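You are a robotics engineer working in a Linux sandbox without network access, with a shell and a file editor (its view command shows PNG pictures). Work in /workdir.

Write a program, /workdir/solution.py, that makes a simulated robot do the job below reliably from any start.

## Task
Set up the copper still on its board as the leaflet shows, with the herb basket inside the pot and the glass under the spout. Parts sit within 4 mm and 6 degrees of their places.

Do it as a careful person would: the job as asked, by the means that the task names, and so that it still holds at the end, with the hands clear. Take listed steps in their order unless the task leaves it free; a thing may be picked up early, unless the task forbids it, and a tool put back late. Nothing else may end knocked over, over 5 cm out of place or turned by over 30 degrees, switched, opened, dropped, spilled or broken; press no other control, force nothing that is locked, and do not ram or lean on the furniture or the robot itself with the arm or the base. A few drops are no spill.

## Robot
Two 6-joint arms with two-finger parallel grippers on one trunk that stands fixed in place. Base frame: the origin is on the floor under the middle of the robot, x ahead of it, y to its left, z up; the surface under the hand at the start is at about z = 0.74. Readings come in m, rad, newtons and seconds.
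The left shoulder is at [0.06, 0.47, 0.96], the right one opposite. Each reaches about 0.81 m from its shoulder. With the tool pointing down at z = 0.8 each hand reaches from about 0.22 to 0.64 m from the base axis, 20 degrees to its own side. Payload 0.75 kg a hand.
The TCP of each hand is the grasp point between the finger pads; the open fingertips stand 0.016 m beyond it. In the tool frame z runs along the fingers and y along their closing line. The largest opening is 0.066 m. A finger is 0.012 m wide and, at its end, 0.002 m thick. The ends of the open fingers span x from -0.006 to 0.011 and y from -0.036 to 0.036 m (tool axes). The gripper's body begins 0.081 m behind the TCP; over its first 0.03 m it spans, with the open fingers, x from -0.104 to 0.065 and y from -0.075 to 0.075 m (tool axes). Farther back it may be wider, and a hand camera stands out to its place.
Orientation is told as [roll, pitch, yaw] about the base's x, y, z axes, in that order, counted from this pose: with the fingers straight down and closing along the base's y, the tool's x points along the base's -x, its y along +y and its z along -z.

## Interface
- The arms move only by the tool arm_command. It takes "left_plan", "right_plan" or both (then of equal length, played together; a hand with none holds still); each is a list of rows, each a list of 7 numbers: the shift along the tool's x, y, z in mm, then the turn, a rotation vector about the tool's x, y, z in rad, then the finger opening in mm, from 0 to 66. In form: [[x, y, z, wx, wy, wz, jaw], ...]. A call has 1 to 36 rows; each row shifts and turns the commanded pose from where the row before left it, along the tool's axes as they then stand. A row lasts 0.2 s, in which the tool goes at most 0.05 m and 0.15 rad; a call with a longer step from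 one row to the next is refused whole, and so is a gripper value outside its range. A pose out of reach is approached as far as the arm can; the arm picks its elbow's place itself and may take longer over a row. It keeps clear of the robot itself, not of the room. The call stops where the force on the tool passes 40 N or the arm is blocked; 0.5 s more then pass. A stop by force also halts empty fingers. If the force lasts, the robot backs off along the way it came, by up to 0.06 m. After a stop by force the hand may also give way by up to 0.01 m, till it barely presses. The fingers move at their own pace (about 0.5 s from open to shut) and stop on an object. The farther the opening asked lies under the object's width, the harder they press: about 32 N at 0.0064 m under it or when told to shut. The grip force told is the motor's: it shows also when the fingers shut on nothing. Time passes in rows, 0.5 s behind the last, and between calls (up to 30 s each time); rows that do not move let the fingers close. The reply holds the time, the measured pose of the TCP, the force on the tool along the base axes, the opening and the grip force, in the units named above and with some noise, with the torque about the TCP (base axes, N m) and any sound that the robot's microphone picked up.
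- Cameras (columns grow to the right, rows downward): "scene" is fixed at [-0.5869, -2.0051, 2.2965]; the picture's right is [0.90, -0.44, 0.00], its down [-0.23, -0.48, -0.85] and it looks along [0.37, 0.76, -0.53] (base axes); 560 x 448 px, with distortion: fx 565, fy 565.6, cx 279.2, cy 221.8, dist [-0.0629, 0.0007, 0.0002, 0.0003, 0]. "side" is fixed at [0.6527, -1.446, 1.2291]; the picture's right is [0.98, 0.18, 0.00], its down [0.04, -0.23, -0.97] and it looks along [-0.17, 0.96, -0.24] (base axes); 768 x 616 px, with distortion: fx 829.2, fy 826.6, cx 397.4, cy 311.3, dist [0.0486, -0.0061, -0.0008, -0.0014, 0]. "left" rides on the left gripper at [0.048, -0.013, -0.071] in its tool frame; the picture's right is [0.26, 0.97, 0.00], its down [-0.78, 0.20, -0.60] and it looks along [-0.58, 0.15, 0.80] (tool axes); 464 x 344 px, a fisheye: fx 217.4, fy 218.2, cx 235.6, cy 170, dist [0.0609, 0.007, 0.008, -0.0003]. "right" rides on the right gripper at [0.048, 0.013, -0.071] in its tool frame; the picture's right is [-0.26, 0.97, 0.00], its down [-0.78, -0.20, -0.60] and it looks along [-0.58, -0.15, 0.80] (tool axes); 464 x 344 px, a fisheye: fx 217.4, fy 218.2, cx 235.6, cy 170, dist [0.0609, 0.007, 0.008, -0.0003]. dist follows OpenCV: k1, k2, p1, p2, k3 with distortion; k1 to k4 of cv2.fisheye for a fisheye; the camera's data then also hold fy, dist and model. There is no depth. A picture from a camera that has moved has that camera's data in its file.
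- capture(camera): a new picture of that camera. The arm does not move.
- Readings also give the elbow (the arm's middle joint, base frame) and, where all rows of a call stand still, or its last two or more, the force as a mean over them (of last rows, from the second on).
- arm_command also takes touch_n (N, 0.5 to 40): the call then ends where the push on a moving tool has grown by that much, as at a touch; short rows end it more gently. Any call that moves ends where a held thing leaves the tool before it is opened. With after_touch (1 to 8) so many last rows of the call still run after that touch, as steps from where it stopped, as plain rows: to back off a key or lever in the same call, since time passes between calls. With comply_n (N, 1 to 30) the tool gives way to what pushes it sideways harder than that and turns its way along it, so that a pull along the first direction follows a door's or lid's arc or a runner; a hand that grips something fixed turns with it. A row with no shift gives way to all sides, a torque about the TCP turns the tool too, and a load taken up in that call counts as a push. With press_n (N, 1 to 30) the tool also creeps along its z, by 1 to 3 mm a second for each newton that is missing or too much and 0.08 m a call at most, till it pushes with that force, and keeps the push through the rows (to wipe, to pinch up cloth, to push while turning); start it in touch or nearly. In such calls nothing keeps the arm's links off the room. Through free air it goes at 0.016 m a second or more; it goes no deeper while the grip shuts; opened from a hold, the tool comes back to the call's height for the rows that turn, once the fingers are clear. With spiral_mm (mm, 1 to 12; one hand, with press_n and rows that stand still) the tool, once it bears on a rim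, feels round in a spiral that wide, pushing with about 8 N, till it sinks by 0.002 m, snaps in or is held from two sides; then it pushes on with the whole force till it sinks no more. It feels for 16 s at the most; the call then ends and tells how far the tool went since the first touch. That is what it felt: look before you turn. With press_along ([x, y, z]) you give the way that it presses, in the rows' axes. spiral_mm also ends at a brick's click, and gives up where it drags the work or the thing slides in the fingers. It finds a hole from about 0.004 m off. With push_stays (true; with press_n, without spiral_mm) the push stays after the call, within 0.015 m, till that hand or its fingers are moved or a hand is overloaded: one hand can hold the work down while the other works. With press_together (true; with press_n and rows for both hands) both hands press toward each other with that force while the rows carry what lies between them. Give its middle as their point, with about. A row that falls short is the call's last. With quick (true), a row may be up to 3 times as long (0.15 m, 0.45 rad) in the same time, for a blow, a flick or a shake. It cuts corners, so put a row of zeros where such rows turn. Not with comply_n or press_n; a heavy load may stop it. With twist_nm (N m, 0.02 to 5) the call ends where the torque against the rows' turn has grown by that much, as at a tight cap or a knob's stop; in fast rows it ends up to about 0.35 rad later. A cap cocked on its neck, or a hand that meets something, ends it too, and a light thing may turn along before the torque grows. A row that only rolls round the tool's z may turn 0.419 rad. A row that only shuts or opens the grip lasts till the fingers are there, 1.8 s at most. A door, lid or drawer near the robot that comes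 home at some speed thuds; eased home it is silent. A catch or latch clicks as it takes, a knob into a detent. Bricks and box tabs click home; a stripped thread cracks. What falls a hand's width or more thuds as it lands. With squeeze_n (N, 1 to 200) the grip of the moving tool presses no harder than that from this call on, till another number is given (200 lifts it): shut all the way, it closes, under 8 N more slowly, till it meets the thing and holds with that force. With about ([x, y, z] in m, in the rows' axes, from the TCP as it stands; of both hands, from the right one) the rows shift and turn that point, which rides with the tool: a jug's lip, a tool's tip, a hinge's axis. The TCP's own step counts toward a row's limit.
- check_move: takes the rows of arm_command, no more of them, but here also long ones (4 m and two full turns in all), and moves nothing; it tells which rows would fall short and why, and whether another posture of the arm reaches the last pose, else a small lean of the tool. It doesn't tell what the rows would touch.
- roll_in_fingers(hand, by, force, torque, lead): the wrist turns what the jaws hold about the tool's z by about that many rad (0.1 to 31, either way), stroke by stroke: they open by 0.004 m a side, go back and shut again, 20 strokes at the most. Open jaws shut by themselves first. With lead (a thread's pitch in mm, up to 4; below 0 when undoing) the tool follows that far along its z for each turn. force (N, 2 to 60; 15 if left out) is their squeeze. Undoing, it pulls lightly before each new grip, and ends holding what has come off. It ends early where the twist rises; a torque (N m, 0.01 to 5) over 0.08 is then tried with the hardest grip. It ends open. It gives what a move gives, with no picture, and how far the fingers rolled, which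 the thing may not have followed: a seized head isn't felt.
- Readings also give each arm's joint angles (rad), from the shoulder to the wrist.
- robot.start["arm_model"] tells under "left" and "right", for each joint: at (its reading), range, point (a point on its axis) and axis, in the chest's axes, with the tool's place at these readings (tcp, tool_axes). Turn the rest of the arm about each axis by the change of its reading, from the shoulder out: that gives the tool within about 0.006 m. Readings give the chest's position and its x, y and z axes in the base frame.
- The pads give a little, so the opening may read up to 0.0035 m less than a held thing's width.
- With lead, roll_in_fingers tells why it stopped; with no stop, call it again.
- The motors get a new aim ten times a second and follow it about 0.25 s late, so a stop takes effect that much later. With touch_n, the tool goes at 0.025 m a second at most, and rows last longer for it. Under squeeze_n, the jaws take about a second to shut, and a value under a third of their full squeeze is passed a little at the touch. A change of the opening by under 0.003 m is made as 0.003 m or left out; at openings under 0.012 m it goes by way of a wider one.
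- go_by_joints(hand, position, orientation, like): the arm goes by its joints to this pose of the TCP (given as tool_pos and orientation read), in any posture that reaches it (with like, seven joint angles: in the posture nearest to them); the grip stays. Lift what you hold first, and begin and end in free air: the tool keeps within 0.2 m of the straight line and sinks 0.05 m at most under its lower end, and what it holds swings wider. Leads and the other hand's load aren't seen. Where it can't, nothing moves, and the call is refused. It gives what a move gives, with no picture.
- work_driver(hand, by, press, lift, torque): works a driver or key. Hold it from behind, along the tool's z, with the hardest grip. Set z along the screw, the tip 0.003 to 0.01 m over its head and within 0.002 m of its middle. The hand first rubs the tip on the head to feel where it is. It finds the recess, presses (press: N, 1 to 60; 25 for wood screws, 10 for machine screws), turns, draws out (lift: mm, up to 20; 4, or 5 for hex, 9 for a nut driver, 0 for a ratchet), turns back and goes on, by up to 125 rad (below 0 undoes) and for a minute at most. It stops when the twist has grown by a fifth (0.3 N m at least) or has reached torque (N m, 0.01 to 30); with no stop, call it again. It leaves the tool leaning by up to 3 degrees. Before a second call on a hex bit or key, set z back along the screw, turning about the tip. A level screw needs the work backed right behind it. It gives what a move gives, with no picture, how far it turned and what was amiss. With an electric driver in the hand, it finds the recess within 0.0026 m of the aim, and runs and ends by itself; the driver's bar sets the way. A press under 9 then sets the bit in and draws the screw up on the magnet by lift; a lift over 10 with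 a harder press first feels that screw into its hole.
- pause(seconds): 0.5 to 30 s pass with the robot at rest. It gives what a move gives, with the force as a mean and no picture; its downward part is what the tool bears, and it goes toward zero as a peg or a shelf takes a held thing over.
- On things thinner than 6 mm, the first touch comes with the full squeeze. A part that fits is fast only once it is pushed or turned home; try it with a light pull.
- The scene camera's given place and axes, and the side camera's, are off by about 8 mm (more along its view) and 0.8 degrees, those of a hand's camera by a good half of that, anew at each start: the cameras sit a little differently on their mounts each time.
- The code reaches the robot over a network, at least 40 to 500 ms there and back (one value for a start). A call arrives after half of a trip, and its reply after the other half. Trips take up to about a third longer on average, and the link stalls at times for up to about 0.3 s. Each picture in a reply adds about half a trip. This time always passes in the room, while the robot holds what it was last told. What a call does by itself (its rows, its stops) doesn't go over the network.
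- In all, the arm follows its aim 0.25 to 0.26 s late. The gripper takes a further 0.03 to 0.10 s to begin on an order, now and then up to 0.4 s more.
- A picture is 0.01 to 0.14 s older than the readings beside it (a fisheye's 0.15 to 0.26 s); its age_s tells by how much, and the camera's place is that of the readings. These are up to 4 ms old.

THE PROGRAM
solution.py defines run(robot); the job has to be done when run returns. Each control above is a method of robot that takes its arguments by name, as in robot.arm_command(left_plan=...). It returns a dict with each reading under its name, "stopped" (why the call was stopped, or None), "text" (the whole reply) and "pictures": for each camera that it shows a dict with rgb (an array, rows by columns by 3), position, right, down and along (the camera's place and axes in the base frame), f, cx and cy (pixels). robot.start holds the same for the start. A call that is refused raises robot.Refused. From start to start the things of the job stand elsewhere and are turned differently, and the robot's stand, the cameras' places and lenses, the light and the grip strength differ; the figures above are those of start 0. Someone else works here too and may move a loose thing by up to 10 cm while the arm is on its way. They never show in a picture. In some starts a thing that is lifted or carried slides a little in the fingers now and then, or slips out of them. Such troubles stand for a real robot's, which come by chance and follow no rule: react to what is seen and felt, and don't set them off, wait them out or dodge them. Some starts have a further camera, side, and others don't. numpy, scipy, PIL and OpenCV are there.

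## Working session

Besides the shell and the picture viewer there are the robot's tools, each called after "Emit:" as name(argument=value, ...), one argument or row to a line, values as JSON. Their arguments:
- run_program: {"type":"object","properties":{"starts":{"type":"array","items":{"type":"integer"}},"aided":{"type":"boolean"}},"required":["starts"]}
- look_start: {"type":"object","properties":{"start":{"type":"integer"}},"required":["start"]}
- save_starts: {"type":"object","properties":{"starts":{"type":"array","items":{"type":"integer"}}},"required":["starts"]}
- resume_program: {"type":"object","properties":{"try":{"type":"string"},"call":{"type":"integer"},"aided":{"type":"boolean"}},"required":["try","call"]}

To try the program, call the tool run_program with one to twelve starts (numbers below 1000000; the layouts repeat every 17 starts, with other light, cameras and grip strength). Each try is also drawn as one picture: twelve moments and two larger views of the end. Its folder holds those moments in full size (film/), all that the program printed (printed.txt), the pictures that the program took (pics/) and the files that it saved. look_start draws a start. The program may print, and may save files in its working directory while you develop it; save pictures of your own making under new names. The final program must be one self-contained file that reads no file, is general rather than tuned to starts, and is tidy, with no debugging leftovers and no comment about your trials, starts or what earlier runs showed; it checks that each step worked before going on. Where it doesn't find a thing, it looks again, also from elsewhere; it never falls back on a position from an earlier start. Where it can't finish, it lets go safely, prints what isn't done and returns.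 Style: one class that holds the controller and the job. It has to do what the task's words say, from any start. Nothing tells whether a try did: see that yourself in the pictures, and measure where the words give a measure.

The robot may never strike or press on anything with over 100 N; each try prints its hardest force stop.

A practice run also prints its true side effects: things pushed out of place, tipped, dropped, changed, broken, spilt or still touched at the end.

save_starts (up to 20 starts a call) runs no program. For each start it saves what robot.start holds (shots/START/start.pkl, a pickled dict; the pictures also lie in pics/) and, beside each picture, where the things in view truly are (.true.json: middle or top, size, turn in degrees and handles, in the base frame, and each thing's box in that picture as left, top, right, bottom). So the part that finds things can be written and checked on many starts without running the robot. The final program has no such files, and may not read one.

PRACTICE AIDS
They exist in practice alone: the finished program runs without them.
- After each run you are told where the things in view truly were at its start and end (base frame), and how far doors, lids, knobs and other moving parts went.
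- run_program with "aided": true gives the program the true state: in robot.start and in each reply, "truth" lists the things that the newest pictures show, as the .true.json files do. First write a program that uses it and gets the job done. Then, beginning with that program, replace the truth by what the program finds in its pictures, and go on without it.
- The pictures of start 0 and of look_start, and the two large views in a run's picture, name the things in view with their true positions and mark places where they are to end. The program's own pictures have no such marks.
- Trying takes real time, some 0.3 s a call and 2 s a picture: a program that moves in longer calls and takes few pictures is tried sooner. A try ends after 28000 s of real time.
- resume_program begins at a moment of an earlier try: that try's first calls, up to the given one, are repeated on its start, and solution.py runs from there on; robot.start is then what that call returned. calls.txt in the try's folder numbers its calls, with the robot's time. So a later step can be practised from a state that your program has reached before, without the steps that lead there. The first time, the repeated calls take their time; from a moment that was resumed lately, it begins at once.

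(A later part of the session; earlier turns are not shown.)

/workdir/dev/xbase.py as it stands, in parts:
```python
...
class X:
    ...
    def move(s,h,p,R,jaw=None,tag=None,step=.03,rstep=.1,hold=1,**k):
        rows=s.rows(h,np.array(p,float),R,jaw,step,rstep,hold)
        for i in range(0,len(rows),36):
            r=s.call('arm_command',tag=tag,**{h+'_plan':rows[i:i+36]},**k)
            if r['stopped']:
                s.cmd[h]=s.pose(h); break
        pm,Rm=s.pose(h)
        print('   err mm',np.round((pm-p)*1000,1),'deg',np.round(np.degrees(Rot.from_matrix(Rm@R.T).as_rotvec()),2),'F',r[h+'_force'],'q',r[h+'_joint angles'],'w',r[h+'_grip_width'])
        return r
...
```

```bash
cd /workdir; grep -A1 arm_command runs/005_start12/printed.txt | grep -v '^--' | paste - - | sed 's/stopped None pics \[\]//; s/arm_command//; s/  */ /g' | cut -c1-170 | sed -n '1,45p;75,110p'; python3 - <<'E'
import pickle
for s in (3,12):
  log=pickle.load(open(f'/workdir/runs/005_start{s}/log.pkl','rb'))
  for i,(n,k,r) in enumerate(log):
    ex=[l for l in r['text'].split('\n') if not l.startswith(('t:','left_','right_','chest','taken','head pan')) and 'allow a turn' not in l]
    if ex: print(s,i,ex)
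E
```

```text
1 None t 2.8 1.6s	 err mm [ 0.3 -0.5 -7. ] deg [-0.69 0.97 0.01] F [1.2, -1.1, -9.2] q [0.089, -0.375, 0.0, 2.007, -0.01, 1.529, 0.089] w 0.0661
2 None t 5.5 1.7s	 err mm [2.1 0.5 6.6] deg [-0.24 -0.62 0.44] F [1.7, -2.5, 6.6] q [0.972, 0.204, 0.0, 1.798, -0.079, 0.581, 0.12] w 0.0661
3 still board t 6.7 0.8s	 err mm [ 1.9 -0.3 7.1] deg [-0.39 -0.61 0.21] F [2.8, -3.1, 7.0] q [0.972, 0.271, 0.0, 1.857, -0.087, 0.456, 0.129] w 0.0661
5 None t 7.7 0.6s	 err mm [ -0.7 3.3 -16.5] deg [1.72 0.78 0.32] F [-1.1, 1.9, -9.5] q [0.972, 0.241, 0.0, 1.815, -0.073, 0.569, 0.115] w 0.0661
6 None t 9.7 1.2s	 err mm [-3.7 -1.6 2.4] deg [-0.36 -0.24 0.02] F [-14.1, 8.6, -3.1] q [0.569, 0.197, 0.0, 1.716, 0.003, 1.223, -0.014] w 0.0661
7 spirit burner t 10.9 0.7s	 err mm [ 0.6 -3.1 6. ] deg [-0.6 -0.7 0.19] F [3.4, -2.3, 6.4] q [0.565, 0.253, 0.0, 1.772, 0.002, 1.101, -0.014] w 0.0661
9 None t 11.9 0.6s	 err mm [ -3.8 -0.6 -12.5] deg [0.69 1.47 0.14] F [-1.5, 0.5, -9.5] q [0.565, 0.234, 0.0, 1.717, 0.002, 1.22, -0.014] w 0.0661
10 None t 13.1 0.6s	 err mm [ 2.1 -0.1 -4.6] deg [0.34 0.73 0.13] F [13.3, -8.5, 0.0] q [0.6, 0.035, 0.0, 1.955, 0.002, 1.164, 0.019] w 0.0661
11 spirit burner t 14.6 0.8s	 err mm [ 4.4 -2.1 5.8] deg [-0.57 -0.86 0.08] F [3.0, -1.3, 6.0] q [0.604, 0.213, 0.0, 2.108, 0.0, 0.803, 0.023] w 0.0661
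13 None t 16.1 0.7s	 err mm [-2.1 0.8 -9.5] deg [0.56 1.07 0.02] F [-1.3, 0.0, -8.6] q [0.606, 0.035, 0.0, 1.974, 0.002, 1.154, 0.023] w 0.0661
14 None t 18.6 1.4s	 err mm [-1. 1.5 -1.4] deg [ 0.3 0.7 -0.05] F [-0.1, 0.3, -0.8] q [0.74, 0.017, 0.0, 1.979, -0.194, 1.065, 1.141] w 0.0661
15 spirit burner t 20.2 0.8s	 err mm [ 2.8 -2. 7. ] deg [-0.67 -0.46 -0.03] F [2.8, -1.7, 6.6] q [0.742, 0.197, 0.0, 2.114, -0.257, 0.735, 1.244] w 0.0661
17 None t 21.6 0.7s	 err mm [-1.4 1.6 -9.2] deg [ 0.89 1.08 -0.04] F [0.8, 0.1, -8.4] q [0.744, 0.035, 0.0, 1.986, -0.199, 1.056, 1.152] w 0.0661
18 None t 25.8 2.4s	 err mm [-2.7 0.1 1.6] deg [-0.22 -0.13 0.1 ] F [-12.8, 4.6, -3.2] q [0.428, -0.01, 0.0, 2.005, 0.201, 1.052, -1.145] w 0.0661
19 spirit burner t 27.3 0.8s	 err mm [ 2.8 -2. 6.6] deg [-0.58 -0.56 0.01] F [2.9, -1.5, 7.3] q [0.426, 0.187, 0.0, 2.135, 0.269, 0.728, -1.251] w 0.0661
21 None t 28.8 0.8s	 err mm [-3.4 0. -8.9] deg [ 0.22 1.37 -0.19] F [-0.3, -0.5, -9.6] q [0.426, 0.019, 0.0, 2.007, 0.208, 1.051, -1.154] w 0.0661
22 None t 31.3 1.4s	 err mm [ 1.1 0.3 -0.7] deg [-0.15 0.58 -0.36] F [11.2, -6.5, 0.0] q [0.621, -0.421, 0.0, 2.506, -0.024, 0.515, 0.052] w 0.0661
23 spirit burner t 32.9 0.9s	 err mm [ 2.8 -2.1 38.2] deg [-0.93 -0.35 -0.35] F [1.1, -4.1, 7.6] q [0.621, -0.119, 0.0, 2.663, -0.271, 0.035, 0.304] w 0.0661
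25 None t 35.0 1.1s	 err mm [-1.7 2. 24.2] deg [ 0.3 0.63 -0.33] F [0.0, -2.0, -9.9] q [0.627, -0.478, 0.0, 2.454, -0.033, 0.63, 0.061] w 0.0661
26 None t 37.3 1.3s	 err mm [-2.2 -1.9 32.2] deg [-0.82 0.03 -0.57] F [-23.2, 5.8, -5.8] q [0.258, 0.627, 0.0, 0.932, 0.014, 1.581, 0.007] w 0.0661
27 still trivet t 38.7 0.7s	 err mm [ 1.7 -1.6 36.9] deg [-0.82 -0.45 -0.17] F [5.0, -1.4, 5.9] q [0.257, 0.675, 0.0, 1.126, 0.014, 1.33, 0.007] w 0.0661
29 None t 39.9 0.8s	 err mm [-0.2 -1. 10. ] deg [ 0.02 2.47 -0.27] F [-1.8, 1.2, -8.9] q [0.257, 0.677, 0.0, 0.916, 0.01, 1.59, 0.01] w 0.0661
30 None t 42.5 1.6s	 err mm [-1.3 1. 20.7] deg [ 0.1 1.53 -0.14] F [-12.2, 5.0, -7.1] q [0.353, 0.651, 0.0, 0.937, -0.161, 1.473, 1.016] w 0.0661
31 still trivet t 43.8 0.9s	 err mm [ 2. -0.3 38.2] deg [-0.57 -0.37 -0.01] F [5.4, -1.4, 6.6] q [0.353, 0.67, 0.0, 1.121, -0.171, 1.239, 1.059] w 0.0661
33 None t 45.1 0.6s	 err mm [-0.8 1.2 8.7] deg [0.54 2.16 0.28] F [-0.9, 0.6, -8.0] q [0.354, 0.668, 0.0, 0.946, -0.168, 1.463, 1.026] w 0.0661
34 None t 49.2 2.0s	 err mm [-0.4 -1.5 31.9] deg [-0.48 0.21 0.1 ] F [-26.0, 2.9, -7.2] q [0.134, 0.606, 0.0, 0.983, 0.178, 1.45, -1.018] w 0.0661
35 still trivet t 50.6 0.8s	 err mm [ 1.1 -1.3 37.6] deg [-0.53 -0.36 -0.08] F [5.3, -1.2, 5.8] q [0.133, 0.646, 0.0, 1.168, 0.188, 1.22, -1.066] w 0.0661
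37 None t 52.0 0.6s	 err mm [-0.6 -2.1 9.7] deg [-0.41 2.41 -0.4 ] F [-1.8, 0.5, -8.4] q [0.133, 0.646, 0.0, 0.986, 0.183, 1.447, -1.028] w 0.0661
38 None t 54.5 1.2s	 err mm [ 2.3 0.1 24.3] deg [-0.36 1.44 -0.18] F [15.2, -3.9, 1.0] q [0.284, 0.021, 0.0, 1.967, -0.017, 0.627, 0.054] w 0.0661
39 still trivet t 56.1 0.9s	 err mm [ 3.1 -1. 38.4] deg [-0.69 -0.36 -0.01] F [2.5, 0.0, 6.9] q [0.288, 0.155, 0.0, 2.11, -0.049, 0.319, 0.089] w 0.0661
41 None t 57.5 0.7s	 err mm [-2.5 0.2 19.1] deg [-0.02 1.78 -0.14] F [-0.3, -0.2, -9.0] q [0.288, 0.017, 0.0, 1.988, -0.028, 0.618, 0.065] w 0.0661
42 None t 59.5 0.9s	 err mm [ 0. 2.8 33.2] deg [-0.06 -0.3 0.09] F [-24.3, 15.8, -8.2] q [0.569, 0.756, 0.0, 0.698, -0.002, 1.684, -0.019] w 0.0661
43 copper still pot t 60.6 0.6s	 err mm [ 1.3 0.9 34.9] deg [-0.06 -0.3 -0.02] F [8.7, -5.4, 5.5] q [0.571, 0.757, 0.0, 0.853, -0.002, 1.527, -0.019] w 0.0661
45 None t 61.7 0.5s	 err mm [ 0.5 0.9 32.8] deg [-0. -0.21 -0.02] F [-26.1, 17.0, -8.3] q [0.571, 0.768, 0.0, 0.675, -0.002, 1.696, -0.021] w 0.0661
46 None t 62.8 0.6s	 err mm [ 3.6 -1.2 20.6] deg [ 0.9 1.12 -0.42] F [18.3, -11.5, 3.0] q [0.616, 0.421, 0.0, 1.314, -0.002, 1.431, 0.019] w 0.0661
47 copper still pot t 64.0 0.6s	 err mm [ 2. -0.4 36.3] deg [-0.22 -0.54 -0.31] F [3.8, -3.4, 5.6] q [0.616, 0.417, 0.0, 1.431, -0.002, 1.286, 0.021] w 0.0661
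49 None t 65.0 0.5s	 err mm [-0.9 1.2 15. ] deg [ 1.15 1.5 -0.43] F [-0.8, 0.8, -7.8] q [0.616, 0.414, 0.0, 1.346, -0.002, 1.415, 0.021] w 0.0661
50 None t 67.6 1.3s	 err mm [-1.8 2.6 30.4] deg [ 0.13 0.52 -0.54] F [-10.7, 11.2, -4.6] q [0.74, 0.408, 0.0, 1.312, -0.173, 1.33, 1.073] w 0.0661
51 copper still pot t 68.8 0.8s	 err mm [ 1. 0.1 39.3] deg [-0.38 -0.48 -0.18] F [3.4, -3.0, 6.0] q [0.742, 0.433, 0.0, 1.386, -0.185, 1.218, 1.105] w 0.0661
53 None t 69.8 0.5s	 err mm [-0.4 1.8 18.9] deg [1.22 0.99 0.09] F [-2.9, 4.1, -7.8] q [0.744, 0.435, 0.0, 1.309, -0.182, 1.328, 1.089] w 0.0661
54 None t 74.0 2.1s	 err mm [-1.7 0.1 34. ] deg [ 0.07 -0.11 0. ] F [-17.3, 7.2, -5.8] q [0.452, 0.368, 0.0, 1.365, 0.175, 1.309, -1.077] w 0.0661
55 copper still pot t 75.1 0.8s	 err mm [ 2.4 -1.2 38.1] deg [-0.19 -0.52 -0.26] F [3.5, -1.7, 6.4] q [0.45, 0.405, 0.0, 1.435, 0.183, 1.196, -1.103] w 0.0661
57 None t 76.2 0.6s	 err mm [-1.2 -0.6 15.9] deg [ 0.73 1.69 -0.45] F [-1.6, 1.4, -9.4] q [0.45, 0.407, 0.0, 1.365, 0.182, 1.307, -1.087] w 0.0661
58 None t 78.9 1.5s	 err mm [ 1.3 0.3 27.7] deg [ 0.3 0.63 -0.2 ] F [13.3, -8.2, 1.3] q [0.641, -0.129, 0.0, 2.133, -0.04, 0.602, 0.075] w 0.0661
59 copper still pot t 80.3 0.7s	 err mm [ 2.3 -0.3 39.4] deg [-0.52 -0.69 -0.22] F [2.7, -0.4, 8.3] q [0.642, -0.014, 0.0, 2.264, -0.079, 0.328, 0.115] w 0.0661
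99 ped t 129.0 0.7s	 err mm [ 0.8 1.7 39. ] deg [-0.2 -0.54 -0.37] F [2.2, -3.1, 6.5] q [1.044, 0.401, 0.0, 1.524, -0.047, 0.66, 0.072] w 0.0661
101 None t 130.6 0.9s	 err mm [-0.9 1.2 10.7] deg [ 2.1 0.66 -0.12] F [-0.3, 0.4, -9.6] q [1.049, 0.365, 0.0, 1.319, -0.044, 0.946, 0.066] w 0.0661
102 None t 134.6 2.2s	 err mm [ 0.7 -0.7 28.1] deg [-0.51 0.92 -0.23] F [-1.1, -1.7, -10.6] q [0.079, -0.375, 0.0, 1.89, 0.01, 1.644, 0.073] w 0.0661
103 still board t 137.9 2.3s	 err mm [ 0.8 -4.1 -6.3] deg [-1.42 -0.11 -0.33] F [-15.3, -16.3, -5.1] q [0.824, 0.536, 0.0, 1.185, -0.017, 1.438, 0.049] w 0.0661
105 still board t 140.8 1.8s	 err mm [-1.8 -2.7 -6.8] deg [-1.55 -0.06 -0.09] F [-18.5, -12.0, -4.6] q [0.618, 0.548, 0.0, 1.159, 0.154, 1.354, -1.093] w 0.0661
107 still board t 145.2 2.3s	 err mm [ 0.3 -3.3 -9. ] deg [-1.5 -0.29 -0.13] F [-14.5, -23.0, -4.8] q [0.981, 0.646, 0.0, 1.004, -0.197, 1.424, 1.117] w 0.0661
109 None t 147.8 1.4s	 err mm [ 0.5 -0.7 -12.7] deg [-2.27 0.31 -0.24] F [8.8, 12.6, -1.7] q [0.874, -0.016, 0.0, 2.15, -0.143, 0.497, 0.197] w 0.0661
110 still board t 149.0 0.6s	 err mm [ 1. -1.2 -0.4] deg [-0.84 -0.68 -0.14] F [0.9, 2.5, 7.1] q [0.871, 0.037, 0.0, 2.217, -0.183, 0.351, 0.239] w 0.0661
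112 None t 150.0 0.6s	 err mm [ -2.1 -5.2 -18.4] deg [-2.53 0.71 -0.41] F [0.9, -0.6, -9.7] q [0.871, -0.017, 0.0, 2.169, -0.141, 0.487, 0.195] w 0.0661
113 None t 151.9 1.1s	 err mm [ 1.2 -4.4 -8.4] deg [-1.41 -0.38 -0.37] F [-13.0, -19.1, -4.1] q [0.981, 0.635, 0.0, 1.052, -0.021, 1.471, -0.007] w 0.0661
114 little green glass t 153.1 0.7s	 err mm [ 2.5 -2.7 -4.3] deg [-1.17 -0.54 -0.2 ] F [2.9, 3.7, 5.9] q [0.981, 0.658, 0.0, 1.107, -0.019, 1.391, -0.007] w 0.0661
116 None t 154.1 0.7s	 err mm [ 0.8 -5. -19.2] deg [-2.51 0.34 -0.3 ] F [-7.0, -10.9, -5.7] q [0.981, 0.656, 0.0, 1.051, -0.019, 1.475, -0.009] w 0.0661
117 None t 155.2 0.8s	 err mm [ 3.1 -2.5 -20.5] deg [-2.91 0.46 0.05] F [11.6, 17.2, -0.1] q [1.014, 0.435, 0.0, 1.433, -0.019, 1.321, 0.023] w 0.0661
118 little green glass t 156.8 1.0s	 err mm [ 2.7 -2.3 -2.5] deg [-1.04 -0.55 0.09] F [2.2, 4.4, 6.0] q [1.014, 0.525, 0.0, 1.581, -0.021, 1.047, 0.026] w 0.0661
120 None t 158.2 0.9s	 err mm [ 0.3 -5.5 -24.7] deg [-3.35 0.74 -0.06] F [0.0, -2.0, -8.4] q [1.016, 0.433, 0.0, 1.454, -0.019, 1.314, 0.026] w 0.0661
121 None t 160.8 1.7s	 err mm [ -0.5 -1.6 -17.9] deg [-2.53 0.71 -0.4 ] F [12.0, 15.1, -0.5] q [0.812, 0.319, 0.0, 1.616, 0.169, 1.157, -1.138] w 0.0661
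122 little green glass t 162.0 0.8s	 err mm [ 0.5 -1.6 -1.9] deg [-1.07 -0.77 -0.11] F [2.1, 2.0, 6.1] q [0.812, 0.319, 0.0, 1.672, 0.175, 1.066, -1.161] w 0.0661
124 None t 163.0 0.6s	 err mm [ -3.1 -3.6 -22.5] deg [-2.54 1.11 0.08] F [-1.7, -1.0, -8.9] q [0.812, 0.319, 0.0, 1.632, 0.175, 1.148, -1.15] w 0.0661
125 None t 167.2 2.3s	 err mm [-0.1 -4.7 -7.6] deg [-1.35 -0.07 -0.02] F [-6.8, -18.0, -2.8] q [1.121, 0.389, 0.0, 1.475, -0.195, 1.201, 1.086] w 0.0661
126 little green glass t 168.7 0.9s	 err mm [ 1.6 -1.8 -3.3] deg [-0.97 -0.44 -0.13] F [2.9, 3.5, 4.3] q [1.119, 0.515, 0.0, 1.592, -0.225, 0.953, 1.148] w 0.0661
128 None t 170.2 0.9s	 err mm [ 0.2 -5.8 -26.2] deg [-3.33 0.54 -0.27] F [-0.6, -1.8, -8.4] q [1.121, 0.429, 0.0, 1.475, -0.201, 1.197, 1.094] w 0.0661
129 None t 173.0 1.7s	 err mm [ -0.3 -1. -12.3] deg [-2.2 0.06 0.04] F [5.7, 14.3, -1.1] q [1.056, -0.08, 0.0, 2.224, -0.103, 0.487, 0.134] w 0.0661
130 little green glass t 174.6 1.1s	 err mm [ 3.6 -2.8 -1.2] deg [-0.72 -0.58 -0.4 ] F [0.5, 3.5, 4.6] q [1.042, 0.169, 0.0, 2.356, -0.499, 0.082, 0.534] w 0.0661
132 None t 176.0 0.8s	 err mm [ -2.7 -4.7 -17.8] deg [-2.51 0.55 0.02] F [0.1, -1.1, -8.7] q [1.052, -0.082, 0.0, 2.243, -0.089, 0.476, 0.12] w 0.0661
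133 None t 178.2 1.4s	 err mm [-3.9 -1.6 -3. ] deg [-0.44 -0.26 -0.07] F [-11.1, -6.0, -2.3] q [0.511, -0.017, 0.0, 2.016, -0.01, 1.143, -0.016] w 0.0661
134 worm cooler t 179.3 0.8s	 err mm [ 0.7 -0.4 1.4] deg [-0.48 -0.55 0.04] F [1.5, 2.4, 6.8] q [0.51, 0.08, 0.0, 2.089, -0.016, 0.97, -0.016] w 0.0661
136 None t 180.4 0.7s	 err mm [ -3.4 -2.7 -14.2] deg [-1.55 1.28 -0. ] F [-0.4, -0.6, -8.5] q [0.51, 0.019, 0.0, 2.012, -0.014, 1.143, -0.016] w 0.0661
137 None t 181.6 0.8s	 err mm [ 2.6 -0.6 -4. ] deg [-1.16 0.39 -0.12] F [11.5, 6.4, 0.9] q [0.586, -0.255, 0.0, 2.271, -0.014, 1.141, 0.061] w 0.0661
138 worm cooler t 182.7 0.7s	 err mm [ 0.7 -0.5 1.8] deg [-0.39 -0.69 -0.01] F [1.3, 2.7, 7.3] q [0.588, -0.178, 0.0, 2.384, -0.016, 0.932, 0.068] w 0.0661
140 None t 183.8 0.7s	 err mm [-4.1 -3.5 -9.9] deg [-1.54 0.82 -0.11] F [0.7, -0.7, -9.6] q [0.592, -0.262, 0.0, 2.3, -0.016, 1.131, 0.068] w 0.0661
141 None t 186.3 1.5s	 err mm [-3.8 -1.9 -1.9] deg [-0.78 -0.17 -0.18] F [-10.3, -2.2, -2.4] q [0.279, -0.283, 0.0, 2.302, 0.194, 1.047, -1.241] w 0.0661
142 worm cooler t 187.5 0.7s	 err mm [ 0.6 -1.9 1.7] deg [-0.68 -0.7 -0.05] F [1.6, 0.1, 6.9] q [0.276, -0.187, 0.0, 2.381, 0.22, 0.869, -1.293] w 0.0661
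144 None t 188.5 0.6s	 err mm [-4.4 -2.4 -9.9] deg [-0.99 1.16 0.18] F [-0.1, 1.5, -9.4] q [0.276, -0.255, 0.0, 2.307, 0.197, 1.042, -1.253] w 0.0661
145 None t 192.7 2.3s	 err mm [-2.4 -4.1 -3.2] deg [-0.79 -0.19 0.02] F [-6.7, -9.4, -4.1] q [0.815, -0.237, 0.0, 2.269, -0.227, 1.054, 1.29] w 0.0661
146 worm cooler t 193.8 0.9s	 err mm [ 0.6 -0.9 1.5] deg [-0.7 -0.4 -0.29] F [1.6, 1.9, 6.7] q [0.815, -0.141, 0.0, 2.339, -0.255, 0.888, 1.344] w 0.0661
148 None t 194.9 0.7s	 err mm [-2.5 -4.5 -9.7] deg [-2.12 0.75 -0.35] F [0.0, -0.3, -9.1] q [0.817, -0.209, 0.0, 2.265, -0.23, 1.058, 1.297] w 0.0661
3 67 ["left hand out of reach, approached as far as the arm can: row 5 (row 5: the arm can't take that pose from this posture; short by 0.025 m and 0.0 rad)"]
3 138 ["right hand out of reach, approached as far as the arm can: row 3 (row 3: the arm would meet the robot's body; short by 0.028 m and 0.0 rad)"]
12 23 ["left hand out of reach, approached as far as the arm can: row 4 (row 4: the arm can't take that pose from this posture; short by 0.006 m and 0.0 rad)"]
12 150 ["right hand out of reach, approached as far as the arm can: row 3 (row 3: the arm would meet the robot's body; short by 0.018 m and 0.0 rad)"]
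```

```bash
cd /workdir; cat > dev/sheet.py <<'E'
import pickle,sys,cv2,numpy as np
def pics(run):
    log=pickle.load(open(f'/workdir/runs/{run}/log.pkl','rb'))
    return [(i,k['tag'],c,p) for i,(n,k,r) in enumerate(log) if n=='capture' for c,p in r['pictures'].items()]
def sheet(ims,out,cols=4):
    ims=list(ims)
    while len(ims)%cols: ims.append(ims[0]*0)
    cv2.imwrite(out,np.vstack([np.hstack(ims[i:i+cols]) for i in range(0,len(ims),cols)]))
if __name__=='__main__':
    run=sys.argv[1]; tags=sys.argv[2].split(',')
    ims=[cv2.putText(cv2.rotate(p['rgb'][...,::-1].copy(),cv2.ROTATE_180),f'{i} {c} {t}',(5,20),0,.6,(0,255,255),2) for i,t,c,p in pics(run) if any(a in t for a in tags)]
    sheet(ims,'/workdir/dev/a.png')
E
python3 dev/sheet.py 005_start3 burner,trivet,pot,basket,head
```

```text
(no output)
```

View /workdir/dev/a.png

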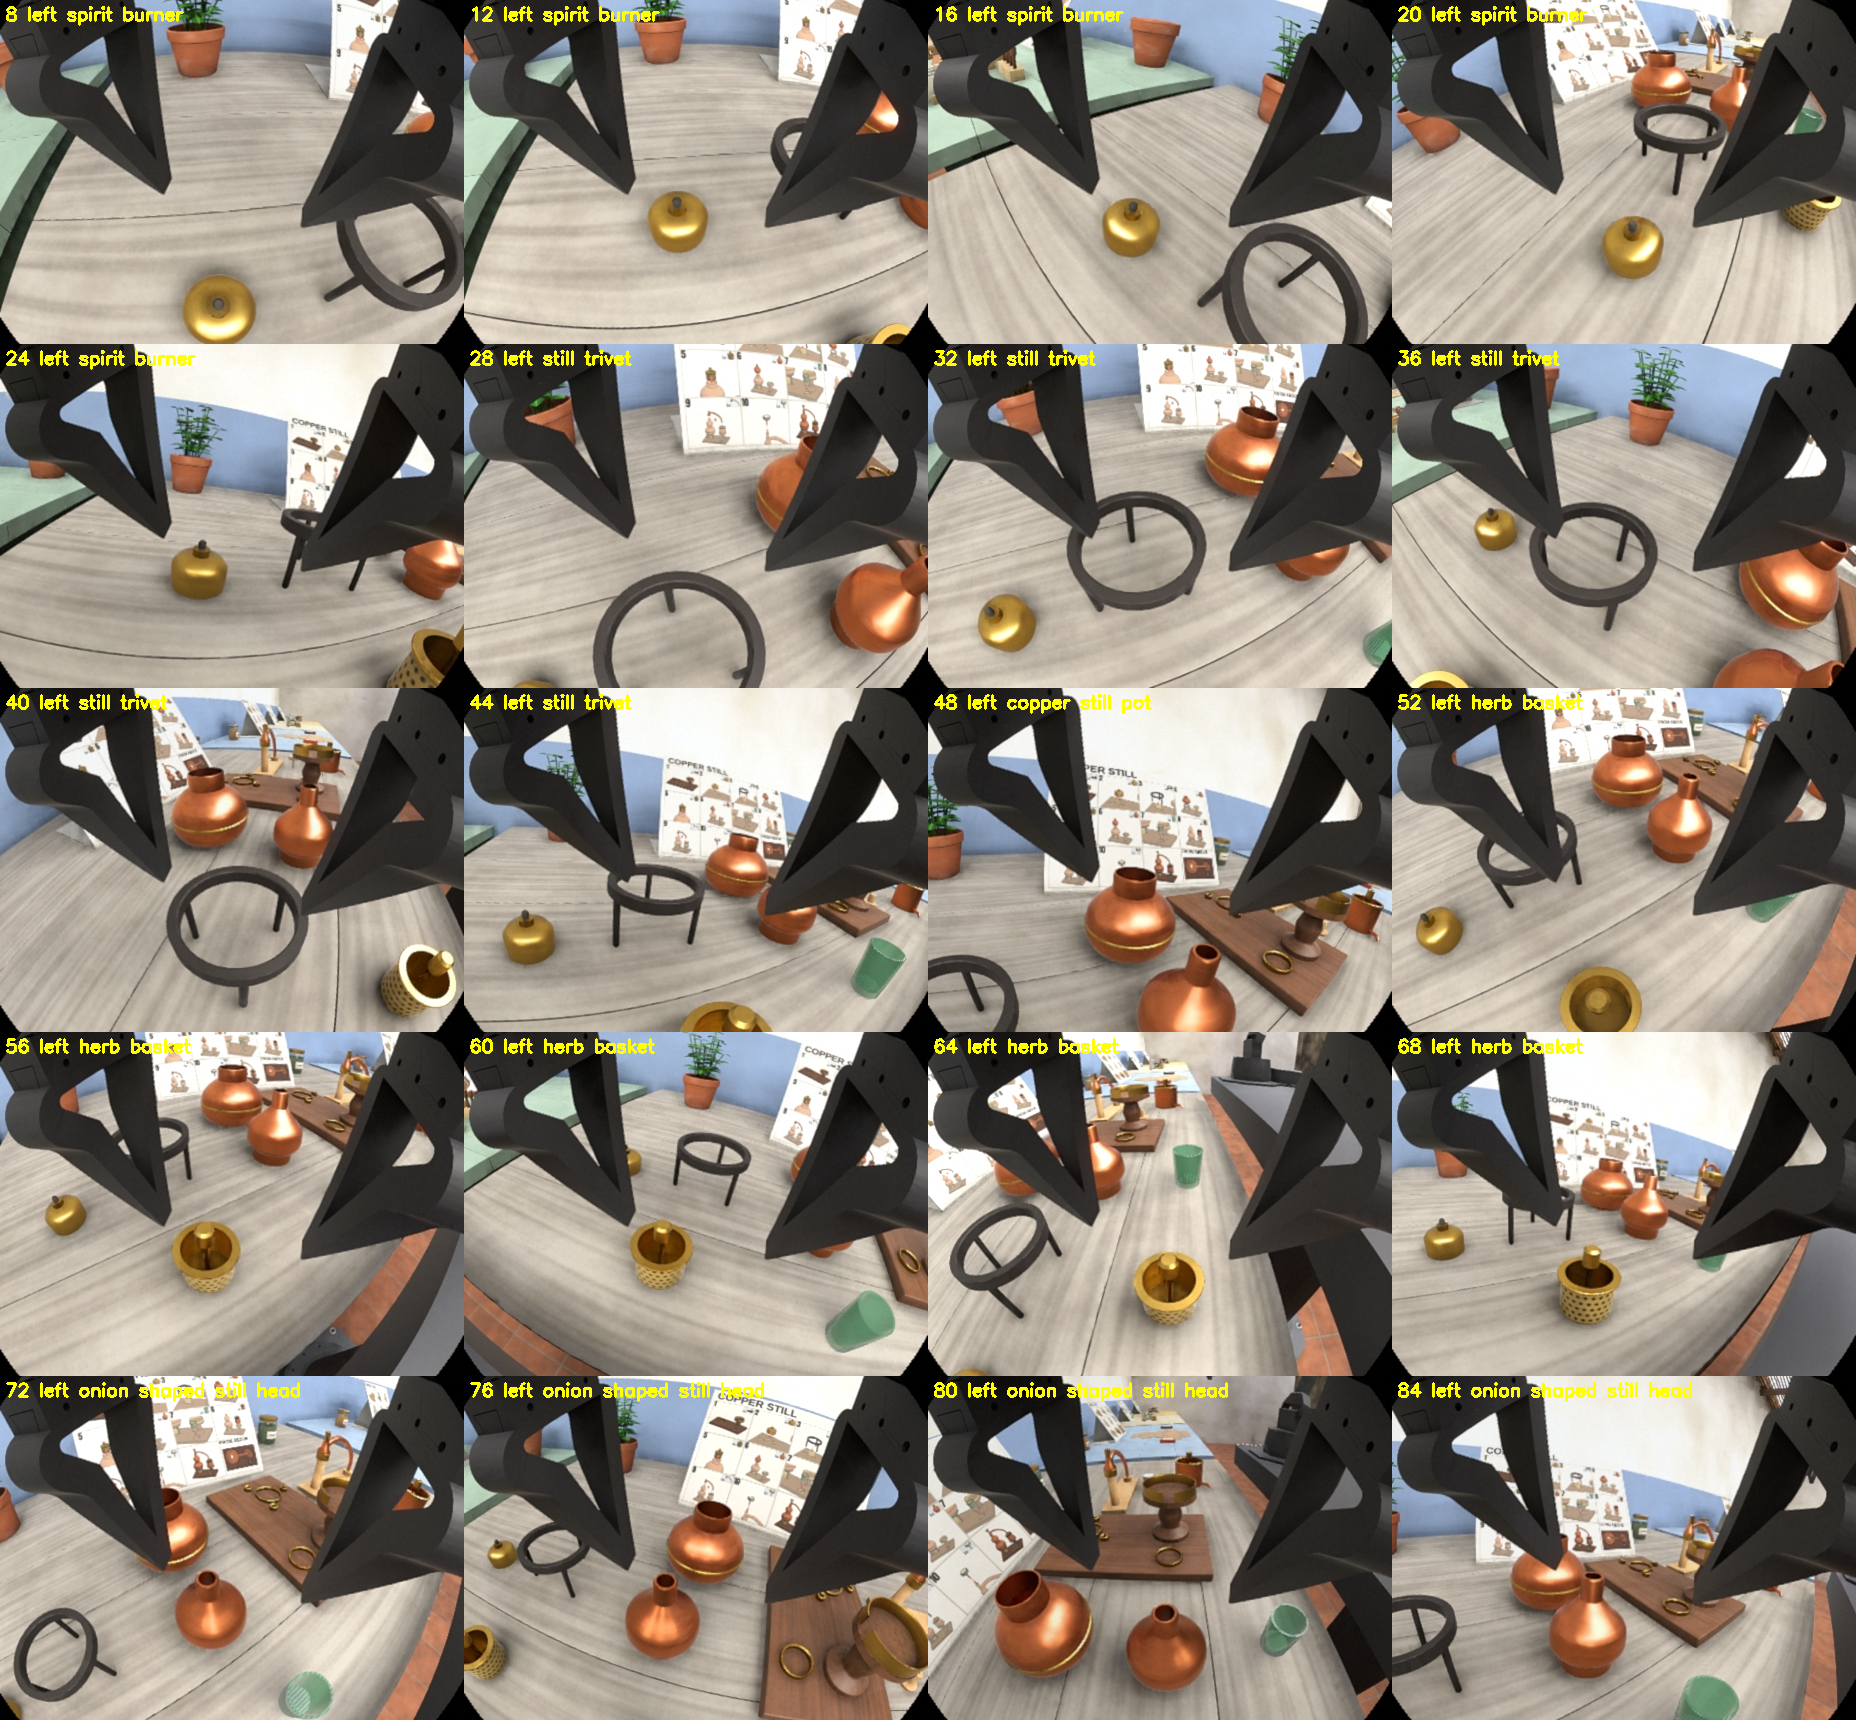

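```bash
cd /workdir; python3 - <<'E'
import sys; sys.path.insert(0,'dev')
from sheet import *
L=[(i,t,c,p) for i,t,c,p in pics('005_start3') if i>100]
print([(i,t) for i,t,c,p in L])
ims=[cv2.putText(cv2.rotate(p['rgb'][...,::-1].copy(),cv2.ROTATE_180),f'{i} {c} {t}',(5,20),0,.6,(0,255,255),2) for i,t,c,p in L]
sheet(ims[:20],'dev/a.png');sheet(ims[20:],'dev/b.png')
E
```

```text
[(104, 'little green glass'), (108, 'ped'), (112, 'still board'), (114, 'still board'), (116, 'still board'), (119, 'still board'), (123, 'worm cooler'), (127, 'worm cooler'), (131, 'worm cooler'), (135, 'worm cooler'), (139, 'worm cooler'), (142, 'swan neck pipe'), (145, 'swan neck pipe'), (148, 'swan neck pipe'), (150, 'swan neck pipe'), (153, 'swan neck pipe'), (156, 'dial thermometer'), (159, 'dial thermometer'), (163, 'dial thermometer'), (167, 'dial thermometer'), (171, 'dial thermometer'), (175, 'thermometer holder'), (179, 'thermometer holder'), (183, 'thermometer holder'), (187, 'thermometer holder'), (191, 'thermometer holder'), (195, 'ring'), (199, 'ring'), (203, 'ring'), (207, 'ped'), (211, 'ped'), (215, 'ped'), (219, 'ped'), (223, 'ped'), (226, 'cap'), (228, 'cap'), (230, 'cap'), (233, 'cap'), (236, 'end'), (239, 'end'), (243, 'end'), (246, 'end'), (249, 'end')]
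```

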